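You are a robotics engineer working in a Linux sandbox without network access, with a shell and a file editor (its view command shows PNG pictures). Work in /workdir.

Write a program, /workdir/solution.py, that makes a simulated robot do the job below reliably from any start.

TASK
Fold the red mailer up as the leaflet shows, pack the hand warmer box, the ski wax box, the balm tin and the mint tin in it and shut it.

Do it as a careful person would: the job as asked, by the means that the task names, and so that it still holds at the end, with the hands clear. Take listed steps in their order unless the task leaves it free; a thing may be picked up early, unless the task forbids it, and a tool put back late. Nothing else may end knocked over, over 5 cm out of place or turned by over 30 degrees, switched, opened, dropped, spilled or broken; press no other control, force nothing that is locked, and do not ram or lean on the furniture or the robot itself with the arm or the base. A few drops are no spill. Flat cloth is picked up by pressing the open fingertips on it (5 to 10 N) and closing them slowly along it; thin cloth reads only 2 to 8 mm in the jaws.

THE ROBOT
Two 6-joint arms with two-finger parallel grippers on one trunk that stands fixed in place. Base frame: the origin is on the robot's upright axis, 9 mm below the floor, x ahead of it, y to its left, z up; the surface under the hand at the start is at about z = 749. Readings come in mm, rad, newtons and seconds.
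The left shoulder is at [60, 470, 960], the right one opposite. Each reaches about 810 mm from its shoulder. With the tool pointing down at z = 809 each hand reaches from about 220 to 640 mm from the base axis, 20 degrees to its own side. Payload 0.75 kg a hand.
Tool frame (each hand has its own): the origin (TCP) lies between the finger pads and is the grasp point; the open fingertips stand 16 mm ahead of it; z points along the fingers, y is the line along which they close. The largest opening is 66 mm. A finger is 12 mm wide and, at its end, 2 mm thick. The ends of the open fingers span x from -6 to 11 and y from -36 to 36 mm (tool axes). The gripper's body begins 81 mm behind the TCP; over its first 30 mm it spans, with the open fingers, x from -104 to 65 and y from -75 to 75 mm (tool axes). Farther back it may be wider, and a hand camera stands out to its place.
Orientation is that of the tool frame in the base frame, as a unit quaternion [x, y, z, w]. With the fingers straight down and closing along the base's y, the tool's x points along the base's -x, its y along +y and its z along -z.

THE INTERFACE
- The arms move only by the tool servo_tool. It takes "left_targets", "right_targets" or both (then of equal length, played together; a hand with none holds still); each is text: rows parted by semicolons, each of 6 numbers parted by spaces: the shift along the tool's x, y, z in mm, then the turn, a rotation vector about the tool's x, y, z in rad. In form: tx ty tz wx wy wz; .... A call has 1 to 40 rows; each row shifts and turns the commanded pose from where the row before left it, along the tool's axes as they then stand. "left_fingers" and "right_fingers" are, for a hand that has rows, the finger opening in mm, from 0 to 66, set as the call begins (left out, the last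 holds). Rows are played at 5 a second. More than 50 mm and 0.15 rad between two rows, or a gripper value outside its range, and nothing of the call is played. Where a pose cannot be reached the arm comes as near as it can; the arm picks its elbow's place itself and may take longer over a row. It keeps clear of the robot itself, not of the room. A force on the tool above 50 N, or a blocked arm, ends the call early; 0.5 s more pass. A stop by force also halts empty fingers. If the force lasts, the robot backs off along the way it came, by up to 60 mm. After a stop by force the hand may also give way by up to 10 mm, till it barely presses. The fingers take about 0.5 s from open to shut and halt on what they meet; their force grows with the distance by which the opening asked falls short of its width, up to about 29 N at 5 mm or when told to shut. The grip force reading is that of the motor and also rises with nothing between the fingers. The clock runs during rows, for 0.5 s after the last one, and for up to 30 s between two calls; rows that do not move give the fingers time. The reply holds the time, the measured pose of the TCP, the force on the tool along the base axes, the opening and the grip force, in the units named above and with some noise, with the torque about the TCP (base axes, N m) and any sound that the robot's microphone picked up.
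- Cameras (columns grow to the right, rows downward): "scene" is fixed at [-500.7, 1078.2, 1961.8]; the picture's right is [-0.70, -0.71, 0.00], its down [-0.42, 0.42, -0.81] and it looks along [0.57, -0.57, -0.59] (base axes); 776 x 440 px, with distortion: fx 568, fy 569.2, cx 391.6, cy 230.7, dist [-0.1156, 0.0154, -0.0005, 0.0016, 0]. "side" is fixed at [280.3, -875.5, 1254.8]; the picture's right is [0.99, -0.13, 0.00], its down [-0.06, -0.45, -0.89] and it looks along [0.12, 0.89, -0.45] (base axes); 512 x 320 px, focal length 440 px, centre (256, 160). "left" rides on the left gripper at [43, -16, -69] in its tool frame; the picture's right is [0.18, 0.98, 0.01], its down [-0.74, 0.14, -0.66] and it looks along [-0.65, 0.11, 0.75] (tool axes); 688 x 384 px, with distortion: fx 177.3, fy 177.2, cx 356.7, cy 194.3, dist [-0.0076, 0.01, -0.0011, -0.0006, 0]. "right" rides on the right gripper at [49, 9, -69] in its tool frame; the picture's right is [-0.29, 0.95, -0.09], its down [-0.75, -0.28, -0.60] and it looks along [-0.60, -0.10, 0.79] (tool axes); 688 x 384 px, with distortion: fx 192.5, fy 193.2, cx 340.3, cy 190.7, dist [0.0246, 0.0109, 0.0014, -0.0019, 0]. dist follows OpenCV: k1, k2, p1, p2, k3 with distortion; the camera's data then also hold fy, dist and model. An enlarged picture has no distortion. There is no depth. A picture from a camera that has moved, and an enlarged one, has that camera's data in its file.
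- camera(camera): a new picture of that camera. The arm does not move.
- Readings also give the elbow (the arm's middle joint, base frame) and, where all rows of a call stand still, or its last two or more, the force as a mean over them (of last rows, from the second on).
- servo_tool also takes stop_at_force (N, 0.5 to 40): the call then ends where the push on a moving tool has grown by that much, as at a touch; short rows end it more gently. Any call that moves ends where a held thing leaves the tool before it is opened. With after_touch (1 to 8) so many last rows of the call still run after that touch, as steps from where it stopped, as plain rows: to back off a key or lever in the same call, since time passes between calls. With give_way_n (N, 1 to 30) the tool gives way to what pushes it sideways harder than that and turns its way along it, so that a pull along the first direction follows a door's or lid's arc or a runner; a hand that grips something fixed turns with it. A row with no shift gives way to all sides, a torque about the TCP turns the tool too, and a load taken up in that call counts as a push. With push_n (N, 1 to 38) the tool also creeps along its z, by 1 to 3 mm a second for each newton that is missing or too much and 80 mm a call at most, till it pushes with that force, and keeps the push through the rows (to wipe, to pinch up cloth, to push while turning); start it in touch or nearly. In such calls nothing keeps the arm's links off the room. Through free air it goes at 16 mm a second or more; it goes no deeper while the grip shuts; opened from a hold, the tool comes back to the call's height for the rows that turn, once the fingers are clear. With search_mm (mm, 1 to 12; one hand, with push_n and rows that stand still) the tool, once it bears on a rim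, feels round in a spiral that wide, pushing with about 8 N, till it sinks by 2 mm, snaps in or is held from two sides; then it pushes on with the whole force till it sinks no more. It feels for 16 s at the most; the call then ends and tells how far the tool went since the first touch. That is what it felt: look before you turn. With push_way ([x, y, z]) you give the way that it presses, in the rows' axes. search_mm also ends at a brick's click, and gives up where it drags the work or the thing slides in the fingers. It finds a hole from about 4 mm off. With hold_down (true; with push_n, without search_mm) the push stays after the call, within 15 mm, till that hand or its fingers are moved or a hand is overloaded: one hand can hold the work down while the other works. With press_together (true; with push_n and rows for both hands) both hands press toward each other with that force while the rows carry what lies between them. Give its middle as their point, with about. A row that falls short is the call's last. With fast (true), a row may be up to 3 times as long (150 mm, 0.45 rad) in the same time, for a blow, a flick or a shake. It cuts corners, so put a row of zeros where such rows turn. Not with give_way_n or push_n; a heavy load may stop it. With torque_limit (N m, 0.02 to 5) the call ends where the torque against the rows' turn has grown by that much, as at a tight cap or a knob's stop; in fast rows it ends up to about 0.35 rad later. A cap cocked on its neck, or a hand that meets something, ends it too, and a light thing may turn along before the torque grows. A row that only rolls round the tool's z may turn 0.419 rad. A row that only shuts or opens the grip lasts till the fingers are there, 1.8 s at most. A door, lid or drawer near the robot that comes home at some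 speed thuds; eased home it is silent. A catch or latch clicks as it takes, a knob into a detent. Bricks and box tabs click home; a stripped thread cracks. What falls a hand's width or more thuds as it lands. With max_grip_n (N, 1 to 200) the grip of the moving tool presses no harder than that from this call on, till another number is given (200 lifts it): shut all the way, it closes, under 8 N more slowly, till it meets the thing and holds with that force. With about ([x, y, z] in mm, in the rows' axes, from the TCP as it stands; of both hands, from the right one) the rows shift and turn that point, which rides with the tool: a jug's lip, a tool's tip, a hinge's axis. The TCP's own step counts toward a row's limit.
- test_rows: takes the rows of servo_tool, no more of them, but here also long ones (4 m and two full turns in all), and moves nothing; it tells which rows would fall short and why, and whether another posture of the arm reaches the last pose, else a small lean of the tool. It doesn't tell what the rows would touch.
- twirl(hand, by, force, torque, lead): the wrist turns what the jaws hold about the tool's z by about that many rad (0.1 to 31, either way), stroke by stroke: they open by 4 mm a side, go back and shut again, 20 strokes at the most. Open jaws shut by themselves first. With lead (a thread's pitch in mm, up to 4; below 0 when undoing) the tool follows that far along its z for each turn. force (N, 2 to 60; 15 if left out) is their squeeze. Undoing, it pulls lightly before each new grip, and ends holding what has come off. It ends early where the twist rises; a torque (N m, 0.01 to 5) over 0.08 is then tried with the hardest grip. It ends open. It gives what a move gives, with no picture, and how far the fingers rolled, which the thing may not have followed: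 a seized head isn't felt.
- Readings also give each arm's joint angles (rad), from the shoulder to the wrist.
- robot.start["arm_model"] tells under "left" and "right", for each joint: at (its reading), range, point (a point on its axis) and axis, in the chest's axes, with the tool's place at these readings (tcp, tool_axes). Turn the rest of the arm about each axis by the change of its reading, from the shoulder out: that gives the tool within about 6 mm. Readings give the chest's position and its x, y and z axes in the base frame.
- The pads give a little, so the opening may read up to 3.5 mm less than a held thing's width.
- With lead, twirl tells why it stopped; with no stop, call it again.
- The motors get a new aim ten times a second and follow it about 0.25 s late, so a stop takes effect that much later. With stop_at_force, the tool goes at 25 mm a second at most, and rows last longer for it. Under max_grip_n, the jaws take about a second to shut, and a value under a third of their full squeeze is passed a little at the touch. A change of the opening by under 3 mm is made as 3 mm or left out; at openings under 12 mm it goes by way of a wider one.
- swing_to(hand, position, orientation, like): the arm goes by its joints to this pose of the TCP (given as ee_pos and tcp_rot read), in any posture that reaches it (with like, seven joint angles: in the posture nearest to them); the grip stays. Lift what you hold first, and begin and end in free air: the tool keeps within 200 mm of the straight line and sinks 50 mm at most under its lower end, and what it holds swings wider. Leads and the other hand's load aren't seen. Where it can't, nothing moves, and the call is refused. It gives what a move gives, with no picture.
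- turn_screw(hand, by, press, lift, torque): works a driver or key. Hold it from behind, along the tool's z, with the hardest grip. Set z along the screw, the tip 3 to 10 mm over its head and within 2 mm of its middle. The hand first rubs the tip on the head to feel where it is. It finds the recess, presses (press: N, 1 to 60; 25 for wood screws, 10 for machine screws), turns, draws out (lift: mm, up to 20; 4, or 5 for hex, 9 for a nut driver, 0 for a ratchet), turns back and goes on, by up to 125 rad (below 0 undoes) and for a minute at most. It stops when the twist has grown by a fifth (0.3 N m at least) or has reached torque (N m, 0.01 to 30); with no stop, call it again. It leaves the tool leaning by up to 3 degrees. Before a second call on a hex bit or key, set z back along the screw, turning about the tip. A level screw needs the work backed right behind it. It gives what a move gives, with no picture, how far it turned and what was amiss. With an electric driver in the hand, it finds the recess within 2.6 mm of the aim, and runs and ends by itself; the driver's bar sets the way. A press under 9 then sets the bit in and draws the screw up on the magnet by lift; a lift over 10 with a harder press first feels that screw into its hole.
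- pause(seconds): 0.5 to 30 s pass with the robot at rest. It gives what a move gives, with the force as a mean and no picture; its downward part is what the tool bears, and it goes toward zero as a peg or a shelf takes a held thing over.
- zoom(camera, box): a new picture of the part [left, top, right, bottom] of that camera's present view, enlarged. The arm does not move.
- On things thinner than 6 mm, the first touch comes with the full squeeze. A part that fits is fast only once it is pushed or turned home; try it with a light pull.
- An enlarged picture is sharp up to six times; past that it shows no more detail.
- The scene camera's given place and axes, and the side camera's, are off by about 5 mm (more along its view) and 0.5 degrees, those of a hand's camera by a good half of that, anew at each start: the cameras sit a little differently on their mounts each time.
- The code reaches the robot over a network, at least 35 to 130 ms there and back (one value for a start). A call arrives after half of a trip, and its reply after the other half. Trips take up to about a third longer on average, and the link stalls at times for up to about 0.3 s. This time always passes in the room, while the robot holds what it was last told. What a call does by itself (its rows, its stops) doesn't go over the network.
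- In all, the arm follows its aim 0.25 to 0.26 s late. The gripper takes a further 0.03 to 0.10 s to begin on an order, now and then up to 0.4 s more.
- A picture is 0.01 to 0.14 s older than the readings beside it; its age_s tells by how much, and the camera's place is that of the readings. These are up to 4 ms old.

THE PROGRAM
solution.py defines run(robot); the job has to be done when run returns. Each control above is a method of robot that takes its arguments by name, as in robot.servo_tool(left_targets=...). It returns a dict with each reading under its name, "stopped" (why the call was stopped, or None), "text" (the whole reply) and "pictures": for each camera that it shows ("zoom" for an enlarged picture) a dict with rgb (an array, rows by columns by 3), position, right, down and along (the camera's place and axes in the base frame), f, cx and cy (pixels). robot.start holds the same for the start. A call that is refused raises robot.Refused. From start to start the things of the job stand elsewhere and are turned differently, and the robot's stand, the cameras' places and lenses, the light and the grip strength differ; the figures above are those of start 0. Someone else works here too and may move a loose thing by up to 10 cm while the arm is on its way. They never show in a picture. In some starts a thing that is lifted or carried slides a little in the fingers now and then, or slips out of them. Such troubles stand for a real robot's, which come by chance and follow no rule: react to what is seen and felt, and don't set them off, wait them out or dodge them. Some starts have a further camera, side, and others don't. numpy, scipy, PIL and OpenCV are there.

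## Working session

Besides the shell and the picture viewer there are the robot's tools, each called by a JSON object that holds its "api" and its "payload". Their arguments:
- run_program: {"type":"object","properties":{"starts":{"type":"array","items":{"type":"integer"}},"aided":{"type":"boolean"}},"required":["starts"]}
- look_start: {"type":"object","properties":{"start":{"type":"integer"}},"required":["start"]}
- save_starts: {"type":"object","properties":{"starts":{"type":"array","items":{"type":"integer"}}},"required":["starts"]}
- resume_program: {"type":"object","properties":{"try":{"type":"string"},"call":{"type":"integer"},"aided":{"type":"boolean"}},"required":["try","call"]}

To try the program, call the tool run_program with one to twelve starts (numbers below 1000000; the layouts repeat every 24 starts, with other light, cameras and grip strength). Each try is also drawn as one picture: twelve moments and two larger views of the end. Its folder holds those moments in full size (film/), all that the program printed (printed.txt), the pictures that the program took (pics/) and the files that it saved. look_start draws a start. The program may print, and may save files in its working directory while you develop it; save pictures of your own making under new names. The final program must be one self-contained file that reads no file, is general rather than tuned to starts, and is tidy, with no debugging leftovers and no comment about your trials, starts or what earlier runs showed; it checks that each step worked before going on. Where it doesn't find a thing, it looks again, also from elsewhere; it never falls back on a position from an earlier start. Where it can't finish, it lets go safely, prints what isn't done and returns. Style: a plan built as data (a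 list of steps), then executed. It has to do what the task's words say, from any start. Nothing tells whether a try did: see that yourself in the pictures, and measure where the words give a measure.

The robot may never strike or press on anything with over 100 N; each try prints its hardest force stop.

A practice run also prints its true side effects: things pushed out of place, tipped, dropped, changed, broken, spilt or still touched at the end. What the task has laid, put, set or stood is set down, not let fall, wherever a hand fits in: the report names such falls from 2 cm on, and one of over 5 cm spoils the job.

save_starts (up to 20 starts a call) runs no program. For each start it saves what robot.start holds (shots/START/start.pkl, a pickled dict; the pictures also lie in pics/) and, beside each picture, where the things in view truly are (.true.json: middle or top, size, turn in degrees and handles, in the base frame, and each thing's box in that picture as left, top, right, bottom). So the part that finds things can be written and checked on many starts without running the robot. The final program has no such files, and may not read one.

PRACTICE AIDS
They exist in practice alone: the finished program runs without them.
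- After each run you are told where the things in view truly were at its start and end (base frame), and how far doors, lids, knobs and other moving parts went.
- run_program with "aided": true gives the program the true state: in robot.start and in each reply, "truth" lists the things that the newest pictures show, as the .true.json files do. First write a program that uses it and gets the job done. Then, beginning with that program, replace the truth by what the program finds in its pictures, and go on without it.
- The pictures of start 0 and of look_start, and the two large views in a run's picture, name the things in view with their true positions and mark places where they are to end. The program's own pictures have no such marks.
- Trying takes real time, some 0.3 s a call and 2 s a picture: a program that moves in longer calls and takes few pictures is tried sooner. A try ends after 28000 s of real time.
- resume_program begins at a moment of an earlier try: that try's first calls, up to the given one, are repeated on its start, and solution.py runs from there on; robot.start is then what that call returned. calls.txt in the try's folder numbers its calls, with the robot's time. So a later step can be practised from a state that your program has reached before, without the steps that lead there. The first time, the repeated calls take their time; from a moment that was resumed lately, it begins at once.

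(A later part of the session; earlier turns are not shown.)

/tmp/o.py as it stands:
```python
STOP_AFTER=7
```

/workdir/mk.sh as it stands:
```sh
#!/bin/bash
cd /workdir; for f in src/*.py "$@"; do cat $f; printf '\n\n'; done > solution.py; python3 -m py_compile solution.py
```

```bash
cd /workdir && grep -v moved $(ls -d runs/*_start* | tail -1)/log.txt | cut -c1-110 | tr -s ' ' | tr '\n' ';'
```

```text
 glance v0; pinch c808 r 0,0,-1 w25.8 F=90 B=90 tuck=58 o+=90 t+=89 i+=90 fe+=89 be+=89 w+=56 o-=90 t-=89 i-=90 fe-=89; pinch c809 r -1,0,-1 w8.7 ; lead_ c810 r 1,0,0 w8.7 d-41,-65,12 ; fold c811 r 1,1,-1 w25.8 d-41,-65,12 ; fold c812 r 0,1,-1 w25.8 d-41,-65,12 ;# shift c820 t1470 v1:2 cpu1 (439 -57 -112) d-1,1,0 ; glance v3; pinch c827 l -1,0,-2 w22.0 ; pinch c828 l 0,0,-2 w2.0 ; tuck_ c829 r 0,0,1 w0.0 ; tuck_ c831 l -1,2,2 w2.0 r 1,0,-1 w0.0 d0,-5,0 lid=39 w+=90 w-=92; tuck_ c832 r 0,0,1 w0.0 d0,-4,0 w+=87; shut c836 r -1,4,3 w61.2 B=91 tuck=64; let_g c837 l -3,1,0 w11.9 w-=88; let_g c838 l 0,1,0 w11.9 d5,2,-2 tuck=68; shut c839 l 0,1,0 w11.9 d5,2,-2 ;# shut c846 t1518 v4:2 cpu1 (441 -51 -110) d-1,2,1 lid=41 tuck=61/68; hold_ c850 l -1,-1,0 w0.0 ; hold_ c851 l -1,-1,-1 w0.0 ; lower c852 l -1,-1,-1 w0.0 r 1,1,1 w61.5 ; lower c853 l -1,0,-1 w0.0 r -1,0,3 w57.4 lid=40 tuck=76; lower c854 l -1,0,-1 w0.0 r -2,-1,6 w51.0 tuck=93; lower c855 l -1,0,-1 w0.0 r -2,-2,6 w43.8 lid=44 tuck=108; lower c856 l -1,0,-2 w0.0 r -3,-3,9 w36.8 lid=46 tuck=122; lower c857 l -1,0,-1 w0.0 r -3,-2,2 w34.2 lid=56 tuck=128; lower c858 l -1,0,-1 w0.0 r -4,-1,5 w37.7 lid=59 tuck=124; lower c859 l -1,0,-1 w0.0 r -3,-2,3 w38.3 tuck=122; TEXT ['stopped in row 2 (right hand): the held thing left the tool']; lower c863 l 0,-1,-2 w0.0 r 0,-2,-3 w32.5 d-4,1,1 lid=69 tuck=127; lower c864 l 0,-1,-2 w0.0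 r 0,0,3 w38.3 d-4,0,2 tuck=113; lower c865 l 0,-1,-2 w0.0 r -1,0,3 w38.3 d-3,-1,2 tuck=111; lower c866 l 0,-1,-2 w0.0 r -1,-1,3 w38.6 d-3,-1,2 ; lower c867 l 0,-1,-2 w0.0 r 4,-2,-8 w40.9 d-7,-3,2 lid=80 tuck=98 w+=89; lower c868 l 0,-1,-2 w0.0 r 3,2,-7 w60.0 d-7,0,1 lid=84 tuck=95; lower c869 l 0,-1,-2 w0.0 r 4,2,-6 w60.0 d-7,0,1 lid=90 tuck=90; lower c870 l 0,-1,-2 w0.0 r 1,3,0 w59.7 d-4,1,1 lid=91 tuck=88; shut c871 r 1,3,0 w60.0 d-4,1,1 ; shut c872 l 0,1,0 w0.0 d-4,1,1 ; shut c874 r 2,1,-1 w60.0 d-8,2,1 ;# shut c883 t1580 v6:2 cpu1 (438 -57 -110) d-1,1,1 lid=91 tuck=90 w+=86/89 w-=92/89;## The mailer is folded, packed and shut.;
```

```bash
cd /workdir && ./mk.sh exp/dev3.py /tmp/o.py && tail -2 solution.py | cut -c1-80
```

```text
(no output)
```

{"api": "run_program", "payload": {"starts": [42,43,44,47,48,50,51,53,55,57,65,80], "aided": true}}

```text
start 42: the program ran to its end; ended at 1532 s after 852 calls; force stops 0; side effects: none; picture: runs/092_start42/film.png
truly, at the start (base frame, mm): red mailer middle [375.0, -51.0, 749.0], turned -85.0 degrees; hand warmer box middle [384.0, -456.0, 756.0], turned 178.0 degrees; red mailer inside top [379.0, -50.0, 750.0], turned -85.0 degrees; ski wax box middle [356.0, 210.0, 757.0], turned -94.0 degrees; balm tin middle [536.0, 172.0, 756.0], turned -67.0 degrees; mint tin middle [473.0, -390.0, 756.0], turned 81.0 degrees; red mailer left outer wall middle [363.0, 71.0, 749.0], turned to -0.0 degrees (shut 90.0, open 0.0); red mailer left wall top middle [360.0, 103.0, 749.0], turned to -0.0 degrees (shut 90.0, open 0.0); red mailer left front ear middle [286.0, 54.0, 749.0], turned to -0.0 degrees (shut 90.0, open 0.0); red mailer left inner wall middle [357.0, 135.0, 749.0], turned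 to -0.0 degrees (shut 90.0, open 0.0); red mailer left back ear middle [443.0, 69.0, 749.0], turned to 0.0 degrees (shut 90.0, open 0.0); red mailer right inner wall middle [393.0, -236.0, 749.0], turned to -0.0 degrees (shut 90.0, open 0.0); red mailer right wall top middle [390.0, -205.0, 749.0], turned to -0.0 degrees (shut 90.0, open 0.0); red mailer right outer wall middle [387.0, -173.0, 749.0], turned to -0.0 degrees (shut 90.0, open 0.0); red mailer front wall middle [295.0, -58.0, 749.0], turned to 0.0 degrees (shut 90.0, open 0.0); red mailer right back ear middle [465.0, -155.0, 749.0], turned to 0.0 degrees (shut 90.0, open 0.0)
truly, at the end (base frame, mm): red mailer middle [458.0, -69.0, 749.0], turned -112.0 degrees; hand warmer box middle [474.0, -47.0, 759.0], turned -22.0 degrees; red mailer inside top [461.0, -70.0, 750.0], turned -112.0 degrees; ski wax box middle [456.0, -106.0, 760.0], turned -23.0 degrees; balm tin middle [474.0, -44.0, 777.0], turned 131.0 degrees; mint tin middle [449.0, -103.0, 778.0], turned 158.0 degrees; red mailer right wall top middle [424.0, -152.0, 807.0], turned to 92.5 degrees (shut 90.0, open 0.0); red mailer right outer wall middle [422.0, -156.0, 778.0], turned to 89.5 degrees (shut 90.0, open 0.0); red mailer right back ear middle [450.0, -163.0, 776.0], turned to 89.4 degrees (shut 90.0, open 0.0); red mailer right front ear middle [397.0, -141.0, 777.0], turned to 89.4 degrees (shut 90.0, open 0.0); red mailer right inner wall middle [425.0, -149.0, 779.0], turned to 86.8 degrees (shut 90.0, open 0.0); red mailer right lid wing middle [428.0, -146.0, 784.0], turned to 88.9 degrees (shut 90.0, open 0.0); red mailer lid middle [458.0, -69.0, 805.0], turned to 91.4 degrees (shut 90.0, open 0.0); red mailer back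 wall middle [505.0, -88.0, 778.0], turned to 91.3 degrees (shut 90.0, open 0.0); red mailer front wall middle [410.0, -49.0, 778.0], turned to 89.2 degrees (shut 90.0, open 0.0); red mailer tuck flap middle [412.0, -51.0, 777.0], turned to 88.2 degrees (shut 90.0, open 0.0)
truly, parts that move: red mailer left outer wall turns from 90 (shut) to 0 (open) degrees: -0 at the start, -0 to 90.4 on the way, 89.6 at the end; red mailer left wall top turns from 90 (shut) to 0 (open) degrees: -0 at the start, -0 to 99.8 on the way, 94.8 at the end; red mailer left front ear turns from 90 (shut) to 0 (open) degrees: -0 at the start, -23.9 to 146.4 on the way, 89.4 at the end; red mailer left inner wall turns from 90 (shut) to 0 (open) degrees: -0 at the start, -0.1 to 108.8 on the way, 85.1 at the end; red mailer left back ear turns from 90 (shut) to 0 (open) degrees: 0 at the start, -1.4 to 132.7 on the way, 89.5 at the end; red mailer right inner wall turns from 90 (shut) to 0 (open) degrees: -0 at the start, -0 to 107.2 on the way, 86.8 at the end; red mailer right wall top turns from 90 (shut) to 0 (open) degrees: -0 at the start, -0 to 99.8 on the way, 92.5 at the end; red mailer right outer wall turns from 90 (shut) to 0 (open) degrees: -0 at the start, -0 to 90.4 on the way, 89.5 at the end

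start 43: the program ran to its end; ended at 1594 s after 874 calls; force stops 0; side effects: none; picture: runs/092_start43/film.png
truly, at the start (base frame, mm): red mailer middle [362.0, -117.0, 742.0], turned -93.0 degrees; hand warmer box middle [340.0, -412.0, 749.0], turned 142.0 degrees; red mailer inside top [366.0, -117.0, 744.0], turned -93.0 degrees; ski wax box middle [387.0, 230.0, 749.0], turned 151.0 degrees; balm tin middle [477.0, -376.0, 750.0], turned 87.0 degrees; mint tin middle [500.0, 192.0, 750.0], turned 133.0 degrees; red mailer right inner wall middle [353.0, -303.0, 742.0], turned to -0.0 degrees (shut 90.0, open 0.0); red mailer right wall top middle [354.0, -271.0, 742.0], turned to -0.0 degrees (shut 90.0, open 0.0); red mailer right outer wall middle [356.0, -239.0, 742.0], turned to -0.0 degrees (shut 90.0, open 0.0); red mailer right back ear middle [436.0, -233.0, 742.0], turned to 0.0 degrees (shut 90.0, open 0.0); red mailer right front ear middle [278.0, -225.0, 742.0], turned to -0.0 degrees (shut 90.0, open 0.0); red mailer right lid wing middle [517.0, -227.0, 742.0], turned to 0.0 degrees (shut 90.0, open 0.0); red mailer left front ear middle [288.0, 0.0, 742.0], turned to -0.0 degrees (shut 90.0, open 0.0); red mailer left wall top middle [369.0, 38.0, 742.0], turned to -0.0 degrees (shut 90.0, open 0.0); red mailer left outer wall middle [368.0, 6.0, 742.0], turned to -0.0 degrees (shut 90.0, open 0.0); red mailer left inner wall middle [371.0, 70.0, 742.0], turned to -0.0 degrees (shut 90.0, open 0.0)
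truly, at the end (base frame, mm): red mailer middle [451.0, -56.0, 742.0], turned -112.0 degrees; hand warmer box middle [467.0, -30.0, 752.0], turned 156.0 degrees; red mailer inside top [455.0, -58.0, 744.0], turned -112.0 degrees; ski wax box middle [446.0, -87.0, 752.0], turned 157.0 degrees; balm tin middle [469.0, -34.0, 770.0], turned 137.0 degrees; mint tin middle [446.0, -88.0, 769.0], turned 157.0 degrees; red mailer right wall top middle [417.0, -140.0, 801.0], turned to 83.3 degrees (shut 90.0, open 0.0); red mailer right outer wall middle [415.0, -143.0, 771.0], turned to 89.6 degrees (shut 90.0, open 0.0); red mailer right back ear middle [443.0, -150.0, 769.0], turned to 89.5 degrees (shut 90.0, open 0.0); red mailer right inner wall middle [418.0, -136.0, 773.0], turned to 96.0 degrees (shut 90.0, open 0.0); red mailer right lid wing middle [421.0, -133.0, 777.0], turned to 88.9 degrees (shut 90.0, open 0.0); red mailer right front ear middle [389.0, -128.0, 770.0], turned to 89.4 degrees (shut 90.0, open 0.0); leaflet middle [701.0, 281.0, 873.0], turned -90.0 degrees; red mailer lid middle [451.0, -56.0, 798.0], turned to 91.3 degrees (shut 90.0, open 0.0); red mailer back wall middle [498.0, -76.0, 771.0], turned to 91.3 degrees (shut 90.0, open 0.0); red mailer tuck flap middle [406.0, -38.0, 770.0], turned to 88.2 degrees (shut 90.0, open 0.0)
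truly, parts that move: red mailer right inner wall turns from 90 (shut) to 0 (open) degrees: -0 at the start, -0 to 106.6 on the way, 96 at the end; red mailer right wall top turns from 90 (shut) to 0 (open) degrees: -0 at the start, -0 to 99 on the way, 83.3 at the end; red mailer right outer wall turns from 90 (shut) to 0 (open) degrees: -0 at the start, -1 to 90.4 on the way, 89.6 at the end; red mailer right back ear turns from 90 (shut) to 0 (open) degrees: 0 at the start, -0.1 to 129.9 on the way, 89.5 at the end; red mailer right front ear turns from 90 (shut) to 0 (open) degrees: -0 at the start, -23.3 to 147.4 on the way, 89.4 at the end; red mailer right lid wing turns from 90 (shut) to 0 (open) degrees: 0 at the start, 0 to 111.3 on the way, 88.9 at the end; red mailer left front ear turns from 90 (shut) to 0 (open) degrees: -0 at the start, -21.8 to 146.6 on the way, 89.4 at the end; red mailer left wall top turns from 90 (shut) to 0 (open) degrees: -0 at the start, -0 to 99.8 on the way, 94.9 at the end

start 44: the program ran to its end; ended at 1618 s after 902 calls; force stops 1, the hardest at 50 N; side effects: none; picture: runs/092_start44/film.png
truly, at the start (base frame, mm): red mailer middle [317.0, 216.0, 739.0], turned -120.0 degrees; hand warmer box middle [423.0, -240.0, 747.0], turned 43.0 degrees; red mailer inside top [321.0, 214.0, 741.0], turned -120.0 degrees; ski wax box middle [313.0, 457.0, 747.0], turned 82.0 degrees; balm tin middle [416.0, 460.0, 747.0], turned 127.0 degrees; mint tin middle [303.0, -190.0, 746.0], turned 62.0 degrees; red mailer right inner wall middle [226.0, 54.0, 739.0], turned to -0.0 degrees (shut 90.0, open 0.0); red mailer right back ear middle [331.0, 79.0, 739.0], turned to 0.0 degrees (shut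 90.0, open 0.0); red mailer right wall top middle [241.0, 81.0, 739.0], turned to -0.0 degrees (shut 90.0, open 0.0); red mailer right outer wall middle [257.0, 109.0, 739.0], turned to -0.0 degrees (shut 90.0, open 0.0); red mailer right lid wing middle [406.0, 48.0, 739.0], turned to 0.0 degrees (shut 90.0, open 0.0); red mailer left front ear middle [304.0, 353.0, 739.0], turned to -0.0 degrees (shut 90.0, open 0.0); red mailer left outer wall middle [378.0, 323.0, 739.0], turned to -0.0 degrees (shut 90.0, open 0.0); red mailer left wall top middle [394.0, 351.0, 739.0], turned to -0.0 degrees (shut 90.0, open 0.0); red mailer left inner wall middle [409.0, 378.0, 739.0], turned to -0.0 degrees (shut 90.0, open 0.0); red mailer left back ear middle [442.0, 275.0, 739.0], turned to 0.0 degrees (shut 90.0, open 0.0)
truly, at the end (base frame, mm): red mailer middle [450.0, -63.0, 739.0], turned -110.0 degrees; hand warmer box middle [467.0, -37.0, 750.0], turned 159.0 degrees; red mailer inside top [453.0, -64.0, 741.0], turned -110.0 degrees; ski wax box middle [446.0, -93.0, 750.0], turned -20.0 degrees; balm tin middle [469.0, -39.0, 768.0], turned -59.0 degrees; mint tin middle [446.0, -94.0, 766.0], turned 160.0 degrees; red mailer right wall top middle [419.0, -148.0, 797.0], turned to 92.9 degrees (shut 90.0, open 0.0); red mailer right outer wall middle [418.0, -151.0, 769.0], turned to 89.5 degrees (shut 90.0, open 0.0); red mailer right back ear middle [446.0, -157.0, 766.0], turned to 89.5 degrees (shut 90.0, open 0.0); red mailer right inner wall middle [421.0, -144.0, 769.0], turned to 86.4 degrees (shut 90.0, open 0.0); red mailer right lid wing middle [423.0, -141.0, 774.0], turned to 88.9 degrees (shut 90.0, open 0.0); leaflet middle [679.0, 373.0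, 871.0], turned -68.0 degrees; red mailer lid middle [450.0, -63.0, 795.0], turned to 91.4 degrees (shut 90.0, open 0.0); red mailer back wall middle [498.0, -80.0, 769.0], turned to 91.3 degrees (shut 90.0, open 0.0); red mailer front wall middle [401.0, -45.0, 768.0], turned to 89.1 degrees (shut 90.0, open 0.0); red mailer tuck flap middle [404.0, -46.0, 767.0], turned to 88.2 degrees (shut 90.0, open 0.0)
truly, parts that move: red mailer right inner wall turns from 90 (shut) to 0 (open) degrees: -0 at the start, -0 to 107.9 on the way, 86.4 at the end; red mailer right back ear turns from 90 (shut) to 0 (open) degrees: 0 at the start, -1.6 to 133.1 on the way, 89.5 at the end; red mailer right wall top turns from 90 (shut) to 0 (open) degrees: -0 at the start, -0 to 101.3 on the way, 92.9 at the end; red mailer right outer wall turns from 90 (shut) to 0 (open) degrees: -0 at the start, -0 to 90.5 on the way, 89.5 at the end; red mailer right lid wing turns from 90 (shut) to 0 (open) degrees: 0 at the start, 0 to 111 on the way, 88.9 at the end; red mailer left front ear turns from 90 (shut) to 0 (open) degrees: -0 at the start, -16.5 to 144.8 on the way, 89.4 at the end; red mailer left outer wall turns from 90 (shut) to 0 (open) degrees: -0 at the start, -2.8 to 90.4 on the way, 89.5 at the end; red mailer left wall top turns from 90 (shut) to 0 (open) degrees: -0 at the start, -0 to 108 on the way, 94.9 at the end

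start 47: the program ran to its end; ended at 1547 s after 884 calls; force stops 0; side effects: none; picture: runs/092_start47/film.png
truly, at the start (base frame, mm): red mailer middle [331.0, 185.0, 749.0], turned -80.0 degrees; hand warmer box middle [361.0, -159.0, 756.0], turned -84.0 degrees; red mailer inside top [335.0, 186.0, 750.0], turned -80.0 degrees; ski wax box middle [545.0, -193.0, 756.0], turned 70.0 degrees; balm tin middle [317.0, 547.0, 756.0], turned 28.0 degrees; mint tin middle [484.0, 408.0, 756.0], turned 55.0 degrees; red mailer right inner wall middle [364.0, 2.0, 749.0], turned to -0.0 degrees (shut 90.0, open 0.0); red mailer right wall top middle [358.0, 33.0, 749.0], turned to -0.0 degrees (shut 90.0, open 0.0); red mailer right outer wall middle [353.0, 65.0, 749.0], turned to -0.0 degrees (shut 90.0, open 0.0); red mailer right front ear middle [273.0, 61.0, 749.0], turned to -0.0 degrees (shut 90.0, open 0.0); red mailer right back ear middle [429.0, 89.0, 749.0], turned to 0.0 degrees (shut 90.0, open 0.0); red mailer right lid wing middle [506.0, 112.0, 749.0], turned to 0.0 degrees (shut 90.0, open 0.0); red mailer front wall middle [252.0, 171.0, 749.0], turned to 0.0 degrees (shut 90.0, open 0.0); red mailer back wall middle [410.0, 200.0, 749.0], turned to -0.0 degrees (shut 90.0, open 0.0); red mailer left inner wall middle [298.0, 369.0, 749.0], turned to -0.0 degrees (shut 90.0, open 0.0); red mailer left wall top middle [304.0, 338.0, 749.0], turned to -0.0 degrees (shut 90.0, open 0.0)
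truly, at the end (base frame, mm): red mailer middle [446.0, -52.0, 749.0], turned -114.0 degrees; hand warmer box middle [462.0, -28.0, 759.0], turned -24.0 degrees; red mailer inside top [450.0, -54.0, 750.0], turned -114.0 degrees; ski wax box middle [439.0, -84.0, 759.0], turned 154.0 degrees; balm tin middle [465.0, -26.0, 777.0], turned -161.0 degrees; mint tin middle [440.0, -78.0, 776.0], turned -25.0 degrees; red mailer right wall top middle [409.0, -135.0, 806.0], turned to 93.8 degrees (shut 90.0, open 0.0); red mailer right outer wall middle [408.0, -138.0, 778.0], turned to 89.5 degrees (shut 90.0, open 0.0); red mailer right back ear middle [435.0, -146.0, 776.0], turned to 89.5 degrees (shut 90.0, open 0.0); red mailer right inner wall middle [411.0, -131.0, 778.0], turned to 85.5 degrees (shut 90.0, open 0.0); red mailer right lid wing middle [414.0, -128.0, 783.0], turned to 88.9 degrees (shut 90.0, open 0.0); red mailer right front ear middle [383.0, -123.0, 777.0], turned to 89.4 degrees (shut 90.0, open 0.0); red mailer lid middle [446.0, -52.0, 804.0], turned to 91.4 degrees (shut 90.0, open 0.0); red mailer back wall middle [492.0, -73.0, 778.0], turned to 91.3 degrees (shut 90.0, open 0.0)
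truly, parts that move: red mailer right inner wall turns from 90 (shut) to 0 (open) degrees: -0 at the start, -0.8 to 108.6 on the way, 85.5 at the end; red mailer right wall top turns from 90 (shut) to 0 (open) degrees: -0 at the start, -0 to 104 on the way, 93.8 at the end; red mailer right outer wall turns from 90 (shut) to 0 (open) degrees: -0 at the start, -1.1 to 90.4 on the way, 89.5 at the end; red mailer right front ear turns from 90 (shut) to 0 (open) degrees: -0 at the start, -21.8 to 146.7 on the way, 89.4 at the end; red mailer right back ear turns from 90 (shut) to 0 (open) degrees: 0 at the start, -0.7 to 131.6 on the way, 89.5 at the end; red mailer right lid wing turns from 90 (shut) to 0 (open) degrees: 0 at the start, 0 to 110.8 on the way, 88.9 at the end; red mailer front wall turns from 90 (shut) to 0 (open) degrees: 0 at the start, 0 to 145.3 on the way, 89.1 at the end; red mailer back wall turns from 90 (shut) to 0 (open) degrees: -0 at the start, -0.1 to 136.2 on the way, 91.3 at the end

start 48: the program ran to its end; ended at 1651 s after 943 calls; force stops 0; side effects: none; picture: runs/092_start48/film.png
truly, at the start (base frame, mm): red mailer middle [394.0, -85.0, 750.0], turned -41.0 degrees; hand warmer box middle [404.0, -317.0, 758.0], turned 100.0 degrees; red mailer inside top [396.0, -82.0, 752.0], turned -41.0 degrees; ski wax box middle [573.0, -285.0, 757.0], turned 146.0 degrees; balm tin middle [561.0, 237.0, 758.0], turned -177.0 degrees; mint tin middle [317.0, 140.0, 757.0], turned 33.0 degrees; red mailer left back ear middle [361.0, 48.0, 750.0], turned to 0.0 degrees (shut 90.0, open 0.0); red mailer left outer wall middle [301.0, -5.0, 750.0], turned to -0.0 degrees (shut 90.0, open 0.0); red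 mailer left wall top middle [277.0, 17.0, 750.0], turned to -0.0 degrees (shut 90.0, open 0.0); red mailer left lid wing middle [421.0, 103.0, 750.0], turned to 0.0 degrees (shut 90.0, open 0.0); red mailer left inner wall middle [253.0, 37.0, 750.0], turned to -0.0 degrees (shut 90.0, open 0.0); red mailer back wall middle [447.0, -24.0, 750.0], turned to -0.0 degrees (shut 90.0, open 0.0); red mailer lid middle [499.0, 35.0, 750.0], turned to -0.0 degrees (shut 90.0, open 0.0); red mailer right front ear middle [426.0, -219.0, 750.0], turned to -0.0 degrees (shut 90.0, open 0.0); red mailer left front ear middle [257.0, -71.0, 750.0], turned to -0.0 degrees (shut 90.0, open 0.0); red mailer front wall middle [341.0, -146.0, 750.0], turned to 0.0 degrees (shut 90.0, open 0.0)
truly, at the end (base frame, mm): red mailer middle [458.0, -73.0, 750.0], turned -112.0 degrees; hand warmer box middle [472.0, -52.0, 761.0], turned 160.0 degrees; red mailer inside top [462.0, -74.0, 752.0], turned -112.0 degrees; ski wax box middle [455.0, -109.0, 760.0], turned -21.0 degrees; balm tin middle [472.0, -47.0, 780.0], turned -5.0 degrees; mint tin middle [446.0, -106.0, 777.0], turned 158.0 degrees; red mailer right wall top middle [425.0, -157.0, 808.0], turned to 89.3 degrees (shut 90.0, open 0.0); red mailer right outer wall middle [424.0, -160.0, 780.0], turned to 89.5 degrees (shut 90.0, open 0.0); red mailer right front ear middle [398.0, -146.0, 778.0], turned to 89.4 degrees (shut 90.0, open 0.0); red mailer right back ear middle [452.0, -167.0, 777.0], turned to 89.4 degrees (shut 90.0, open 0.0); red mailer right inner wall middle [427.0, -153.0, 780.0], turned to 89.9 degrees (shut 90.0, open 0.0); red mailer right lid wing middle [429.0, -150.0, 785.0], turned to 88.9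 degrees (shut 90.0, open 0.0); red mailer lid middle [459.0, -73.0, 806.0], turned to 91.4 degrees (shut 90.0, open 0.0); red mailer back wall middle [506.0, -92.0, 780.0], turned to 91.3 degrees (shut 90.0, open 0.0); red mailer front wall middle [410.0, -54.0, 779.0], turned to 89.1 degrees (shut 90.0, open 0.0); red mailer tuck flap middle [413.0, -55.0, 778.0], turned to 88.2 degrees (shut 90.0, open 0.0)
truly, parts that move: red mailer left back ear turns from 90 (shut) to 0 (open) degrees: 0 at the start, -1.3 to 133.1 on the way, 89.5 at the end; red mailer left outer wall turns from 90 (shut) to 0 (open) degrees: -0 at the start, -0.1 to 90.4 on the way, 89.6 at the end; red mailer left wall top turns from 90 (shut) to 0 (open) degrees: -0 at the start, -0 to 101.4 on the way, 94.9 at the end; red mailer left lid wing turns from 90 (shut) to 0 (open) degrees: 0 at the start, 0 to 111.1 on the way, 87.7 at the end; red mailer left inner wall turns from 90 (shut) to 0 (open) degrees: -0 at the start, -0 to 109.3 on the way, 85.6 at the end; red mailer back wall turns from 90 (shut) to 0 (open) degrees: -0 at the start, -0.1 to 136.1 on the way, 91.3 at the end; red mailer lid turns from 90 (shut) to 0 (open) degrees: -0 at the start, -1.2 to 91.4 on the way, 91.4 at the end; red mailer right front ear turns from 90 (shut) to 0 (open) degrees: -0 at the start, -23.7 to 150.2 on the way, 89.4 at the end

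start 50: the program ran to its end; ended at 1727 s after 951 calls; force stops 0; side effects: none; picture: runs/092_start50/film.png
truly, at the start (base frame, mm): red mailer middle [336.0, 29.0, 738.0], turned -96.0 degrees; hand warmer box middle [338.0, -277.0, 745.0], turned -47.0 degrees; red mailer inside top [340.0, 29.0, 739.0], turned -96.0 degrees; ski wax box middle [502.0, 321.0, 745.0], turned -63.0 degrees; balm tin middle [509.0, -220.0, 745.0], turned 18.0 degrees; mint tin middle [393.0, 279.0, 745.0], turned -179.0 degrees; red mailer left outer wall middle [348.0, 151.0, 738.0], turned to -0.0 degrees (shut 90.0, open 0.0); red mailer left back ear middle [426.0, 133.0, 738.0], turned to 0.0 degrees (shut 90.0, open 0.0); red mailer left wall top middle [352.0, 183.0, 738.0], turned to -0.0 degrees (shut 90.0, open 0.0); red mailer left inner wall middle [355.0, 214.0, 738.0], turned to -0.0 degrees (shut 90.0, open 0.0); red mailer left front ear middle [269.0, 149.0, 738.0], turned to -0.0 degrees (shut 90.0, open 0.0); red mailer left lid wing middle [505.0, 116.0, 738.0], turned to 0.0 degrees (shut 90.0, open 0.0); red mailer back wall middle [417.0, 21.0, 738.0], turned to -0.0 degrees (shut 90.0, open 0.0); red mailer lid middle [495.0, 13.0, 738.0], turned to -0.0 degrees (shut 90.0, open 0.0); red mailer front wall middle [257.0, 37.0, 738.0], turned to 0.0 degrees (shut 90.0, open 0.0); red mailer right wall top middle [321.0, -125.0, 738.0], turned to -0.0 degrees (shut 90.0, open 0.0)
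truly, at the end (base frame, mm): red mailer middle [444.0, -54.0, 738.0], turned -110.0 degrees; hand warmer box middle [462.0, -31.0, 748.0], turned 161.0 degrees; red mailer inside top [448.0, -55.0, 739.0], turned -110.0 degrees; ski wax box middle [441.0, -87.0, 748.0], turned -21.0 degrees; balm tin middle [459.0, -28.0, 765.0], turned -163.0 degrees; mint tin middle [439.0, -83.0, 766.0], turned -20.0 degrees; red mailer right wall top middle [414.0, -138.0, 796.0], turned to 87.1 degrees (shut 90.0, open 0.0); red mailer right outer wall middle [412.0, -141.0, 767.0], turned to 89.5 degrees (shut 90.0, open 0.0); red mailer right back ear middle [440.0, -148.0, 765.0], turned to 89.4 degrees (shut 90.0, open 0.0); red mailer right inner wall middle [415.0, -135.0, 768.0], turned to 92.2 degrees (shut 90.0, open 0.0); red mailer right front ear middle [386.0, -128.0, 766.0], turned to 89.4 degrees (shut 90.0, open 0.0); red mailer right lid wing middle [417.0, -131.0, 772.0], turned to 88.9 degrees (shut 90.0, open 0.0); red mailer lid middle [445.0, -54.0, 793.0], turned to 91.3 degrees (shut 90.0, open 0.0); leaflet middle [727.0, 443.0, 869.0], turned -88.0 degrees; red mailer back wall middle [492.0, -71.0, 767.0], turned to 91.3 degrees (shut 90.0, open 0.0); red mailer front wall middle [396.0, -36.0, 766.0], turned to 89.1 degrees (shut 90.0, open 0.0)
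truly, parts that move: red mailer left outer wall turns from 90 (shut) to 0 (open) degrees: -0 at the start, -1.3 to 90.4 on the way, 89.6 at the end; red mailer left back ear turns from 90 (shut) to 0 (open) degrees: 0 at the start, -1.4 to 130.3 on the way, 89.5 at the end; red mailer left wall top turns from 90 (shut) to 0 (open) degrees: -0 at the start, -0 to 99.8 on the way, 94.8 at the end; red mailer left inner wall turns from 90 (shut) to 0 (open) degrees: -0 at the start, -0 to 109.7 on the way, 84.9 at the end; red mailer left front ear turns from 90 (shut) to 0 (open) degrees: -0 at the start, -23.8 to 147 on the way, 89.4 at the end; red mailer left lid wing turns from 90 (shut) to 0 (open) degrees: 0 at the start, 0 to 110.6 on the way, 88.5 at the end; red mailer back wall turns from 90 (shut) to 0 (open) degrees: -0 at the start, -0 to 136.1 on the way, 91.3 at the end; red mailer lid turns from 90 (shut) to 0 (open) degrees: -0 at the start, -1.1 to 91.4 on the way, 91.3 at the end

start 51: the program ran to its end; ended at 1792 s after 994 calls; force stops 0; side effects: none; picture: runs/092_start51/film.png
truly, at the start (base frame, mm): red mailer middle [483.0, 46.0, 751.0], turned 85.0 degrees; hand warmer box middle [420.0, -251.0, 758.0], turned 152.0 degrees; red mailer inside top [479.0, 47.0, 753.0], turned 85.0 degrees; ski wax box middle [417.0, 305.0, 758.0], turned 141.0 degrees; balm tin middle [361.0, 265.0, 759.0], turned -19.0 degrees; mint tin middle [317.0, -225.0, 758.0], turned -15.0 degrees; red mailer right back ear middle [415.0, 166.0, 751.0], turned to 0.0 degrees (shut 90.0, open 0.0); red mailer right inner wall middle [500.0, 232.0, 751.0], turned to -0.0 degrees (shut 90.0, open 0.0); red mailer right wall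 top middle [497.0, 200.0, 751.0], turned to -0.0 degrees (shut 90.0, open 0.0); red mailer right lid wing middle [334.0, 164.0, 751.0], turned to 0.0 degrees (shut 90.0, open 0.0); red mailer right outer wall middle [494.0, 168.0, 751.0], turned to -0.0 degrees (shut 90.0, open 0.0); red mailer left lid wing middle [314.0, -41.0, 751.0], turned to 0.0 degrees (shut 90.0, open 0.0); red mailer left back ear middle [394.0, -58.0, 751.0], turned to 0.0 degrees (shut 90.0, open 0.0); red mailer left inner wall middle [466.0, -139.0, 751.0], turned to -0.0 degrees (shut 90.0, open 0.0); red mailer left wall top middle [468.0, -108.0, 751.0], turned to -0.0 degrees (shut 90.0, open 0.0); red mailer left outer wall middle [472.0, -76.0, 751.0], turned to -0.0 degrees (shut 90.0, open 0.0)
truly, at the end (base frame, mm): red mailer middle [457.0, -68.0, 751.0], turned -112.0 degrees; hand warmer box middle [476.0, -43.0, 761.0], turned -22.0 degrees; red mailer inside top [461.0, -69.0, 753.0], turned -112.0 degrees; ski wax box middle [452.0, -97.0, 761.0], turned 157.0 degrees; balm tin middle [476.0, -44.0, 780.0], turned -49.0 degrees; mint tin middle [447.0, -100.0, 778.0], turned -23.0 degrees; red mailer right wall top middle [423.0, -151.0, 809.0], turned to 91.8 degrees (shut 90.0, open 0.0); red mailer right outer wall middle [422.0, -154.0, 781.0], turned to 89.5 degrees (shut 90.0, open 0.0); red mailer right back ear middle [450.0, -162.0, 778.0], turned to 89.5 degrees (shut 90.0, open 0.0); red mailer right front ear middle [396.0, -140.0, 779.0], turned to 89.4 degrees (shut 90.0, open 0.0); red mailer right inner wall middle [425.0, -148.0, 781.0], turned to 87.5 degrees (shut 90.0, open 0.0); red mailer right lid wing middle [427.0, -144.0, 786.0], turned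 to 88.9 degrees (shut 90.0, open 0.0); red mailer lid middle [457.0, -68.0, 807.0], turned to 91.4 degrees (shut 90.0, open 0.0); red mailer back wall middle [504.0, -87.0, 780.0], turned to 91.3 degrees (shut 90.0, open 0.0); red mailer front wall middle [409.0, -48.0, 780.0], turned to 89.1 degrees (shut 90.0, open 0.0); red mailer tuck flap middle [412.0, -49.0, 779.0], turned to 88.2 degrees (shut 90.0, open 0.0)
truly, parts that move: red mailer right back ear turns from 90 (shut) to 0 (open) degrees: 0 at the start, -3.7 to 131 on the way, 89.5 at the end; red mailer right inner wall turns from 90 (shut) to 0 (open) degrees: -0 at the start, -0 to 110.3 on the way, 87.5 at the end; red mailer right wall top turns from 90 (shut) to 0 (open) degrees: -0 at the start, -0 to 100.1 on the way, 91.8 at the end; red mailer right lid wing turns from 90 (shut) to 0 (open) degrees: 0 at the start, 0 to 110.2 on the way, 88.9 at the end; red mailer right outer wall turns from 90 (shut) to 0 (open) degrees: -0 at the start, -0 to 90.4 on the way, 89.5 at the end; red mailer left lid wing turns from 90 (shut) to 0 (open) degrees: 0 at the start, 0 to 111.2 on the way, 88.9 at the end; red mailer left back ear turns from 90 (shut) to 0 (open) degrees: 0 at the start, 0 to 134 on the way, 89.5 at the end; red mailer left inner wall turns from 90 (shut) to 0 (open) degrees: -0 at the start, -0 to 110.4 on the way, 92.3 at the end

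start 53: the program ran to its end; ended at 1634 s after 928 calls; force stops 0; side effects: none; picture: runs/092_start53/film.png
truly, at the start (base frame, mm): red mailer middle [324.0, 19.0, 746.0], turned -79.0 degrees; hand warmer box middle [589.0, -208.0, 752.0], turned -122.0 degrees; red mailer inside top [328.0, 20.0, 747.0], turned -79.0 degrees; ski wax box middle [378.0, 308.0, 753.0], turned -149.0 degrees; balm tin middle [228.0, 253.0, 753.0], turned 87.0 degrees; mint tin middle [310.0, -273.0, 752.0], turned 116.0 degrees; red mailer right wall top middle [353.0, -133.0, 746.0], turned to -0.0 degrees (shut 90.0, open 0.0); red mailer right outer wall middle [347.0, -101.0, 746.0], turned to -0.0 degrees (shut 90.0, open 0.0); red mailer left inner wall middle [289.0, 202.0, 746.0], turned to -0.0 degrees (shut 90.0, open 0.0); red mailer left back ear middle [381.0, 144.0, 746.0], turned to 0.0 degrees (shut 90.0, open 0.0); red mailer right inner wall middle [359.0, -164.0, 746.0], turned to -0.0 degrees (shut 90.0, open 0.0); red mailer left wall top middle [295.0, 171.0, 746.0], turned to -0.0 degrees (shut 90.0, open 0.0); red mailer right front ear middle [267.0, -106.0, 746.0], turned to -0.0 degrees (shut 90.0, open 0.0); red mailer left outer wall middle [301.0, 140.0, 746.0], turned to -0.0 degrees (shut 90.0, open 0.0); red mailer left lid wing middle [462.0, 150.0, 746.0], turned to 0.0 degrees (shut 90.0, open 0.0); red mailer right back ear middle [423.0, -76.0, 746.0], turned to 0.0 degrees (shut 90.0, open 0.0)
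truly, at the end (base frame, mm): red mailer middle [447.0, -51.0, 746.0], turned -112.0 degrees; hand warmer box middle [460.0, -29.0, 755.0], turned 160.0 degrees; red mailer inside top [451.0, -53.0, 747.0], turned -112.0 degrees; ski wax box middle [445.0, -88.0, 756.0], turned 158.0 degrees; balm tin middle [464.0, -28.0, 772.0], turned -81.0 degrees; mint tin middle [440.0, -85.0, 773.0], turned 158.0 degrees; red mailer right wall top middle [413.0, -135.0, 804.0], turned to 90.2 degrees (shut 90.0, open 0.0); red mailer right outer wall middle [412.0, -138.0, 775.0], turned to 89.5 degrees (shut 90.0, open 0.0); red mailer right back ear middle [440.0, -145.0, 773.0], turned to 89.4 degrees (shut 90.0, open 0.0); leaflet middle [655.0, 332.0, 877.0], turned -72.0 degrees; red mailer right inner wall middle [415.0, -131.0, 776.0], turned to 89.1 degrees (shut 90.0, open 0.0); red mailer right lid wing middle [417.0, -128.0, 780.0], turned to 88.9 degrees (shut 90.0, open 0.0); red mailer right front ear middle [386.0, -124.0, 774.0], turned to 89.4 degrees (shut 90.0, open 0.0); red mailer lid middle [447.0, -51.0, 801.0], turned to 91.4 degrees (shut 90.0, open 0.0); red mailer back wall middle [494.0, -70.0, 775.0], turned to 91.3 degrees (shut 90.0, open 0.0)
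truly, parts that move: red mailer right wall top turns from 90 (shut) to 0 (open) degrees: -0 at the start, -0 to 99.2 on the way, 90.2 at the end; red mailer right outer wall turns from 90 (shut) to 0 (open) degrees: -0 at the start, -0 to 90.4 on the way, 89.5 at the end; red mailer left inner wall turns from 90 (shut) to 0 (open) degrees: -0 at the start, -0 to 109.6 on the way, 84.6 at the end; red mailer left back ear turns from 90 (shut) to 0 (open) degrees: 0 at the start, -0.6 to 131.7 on the way, 89.5 at the end; red mailer right inner wall turns from 90 (shut) to 0 (open) degrees: -0 at the start, -0 to 110.8 on the way, 89.1 at the end; red mailer left wall top turns from 90 (shut) to 0 (open) degrees: -0 at the start, -0.1 to 99.7 on the way, 94.8 at the end; red mailer right front ear turns from 90 (shut) to 0 (open) degrees: -0 at the start, -11.1 to 146.9 on the way, 89.4 at the end; red mailer left outer wall turns from 90 (shut) to 0 (open) degrees: -0 at the start, -0.4 to 90.4 on the way, 89.5 at the end

start 55: the program ran to its end; ended at 1630 s after 924 calls; force stops 0; side effects: none; picture: runs/092_start55/film.png
truly, at the start (base frame, mm): red mailer middle [319.0, 85.0, 749.0], turned -114.0 degrees; hand warmer box middle [288.0, -291.0, 756.0], turned -52.0 degrees; red mailer inside top [322.0, 83.0, 751.0], turned -114.0 degrees; ski wax box middle [380.0, 382.0, 757.0], turned 139.0 degrees; balm tin middle [539.0, -160.0, 756.0], turned -42.0 degrees; mint tin middle [587.0, 201.0, 756.0], turned 124.0 degrees; red mailer right back ear middle [344.0, -50.0, 749.0], turned to 0.0 degrees (shut 90.0, open 0.0); red mailer right lid wing middle [422.0, -75.0, 749.0], turned to 0.0 degrees (shut 90.0, open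 0.0); red mailer right wall top middle [255.0, -56.0, 749.0], turned to -0.0 degrees (shut 90.0, open 0.0); red mailer right outer wall middle [268.0, -27.0, 749.0], turned to -0.0 degrees (shut 90.0, open 0.0); red mailer right inner wall middle [242.0, -85.0, 749.0], turned to -0.0 degrees (shut 90.0, open 0.0); red mailer left outer wall middle [369.0, 197.0, 749.0], turned to -0.0 degrees (shut 90.0, open 0.0); red mailer left wall top middle [383.0, 226.0, 749.0], turned to -0.0 degrees (shut 90.0, open 0.0); red mailer left inner wall middle [396.0, 255.0, 749.0], turned to -0.0 degrees (shut 90.0, open 0.0); red mailer back wall middle [392.0, 52.0, 749.0], turned to -0.0 degrees (shut 90.0, open 0.0); red mailer left front ear middle [293.0, 220.0, 749.0], turned to -0.0 degrees (shut 90.0, open 0.0)
truly, at the end (base frame, mm): red mailer middle [451.0, -66.0, 749.0], turned -113.0 degrees; hand warmer box middle [472.0, -39.0, 759.0], turned 157.0 degrees; red mailer inside top [454.0, -67.0, 751.0], turned -113.0 degrees; ski wax box middle [444.0, -95.0, 760.0], turned -24.0 degrees; balm tin middle [469.0, -43.0, 775.0], turned 30.0 degrees; mint tin middle [445.0, -89.0, 776.0], turned 156.0 degrees; red mailer right wall top middle [415.0, -149.0, 807.0], turned to 92.0 degrees (shut 90.0, open 0.0); red mailer right outer wall middle [414.0, -152.0, 779.0], turned to 89.5 degrees (shut 90.0, open 0.0); red mailer right back ear middle [441.0, -160.0, 776.0], turned to 89.5 degrees (shut 90.0, open 0.0); red mailer right inner wall middle [417.0, -145.0, 779.0], turned to 87.2 degrees (shut 90.0, open 0.0); red mailer right lid wing middle [419.0, -142.0, 784.0], turned to 88.9 degrees (shut 90.0, open 0.0); red mailer right front ear middle [388.0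, -137.0, 777.0], turned to 89.4 degrees (shut 90.0, open 0.0); red mailer lid middle [451.0, -66.0, 805.0], turned to 91.3 degrees (shut 90.0, open 0.0); red mailer back wall middle [497.0, -86.0, 778.0], turned to 91.3 degrees (shut 90.0, open 0.0); red mailer tuck flap middle [406.0, -47.0, 777.0], turned to 88.2 degrees (shut 90.0, open 0.0); red mailer front wall middle [403.0, -45.0, 778.0], turned to 89.1 degrees (shut 90.0, open 0.0)
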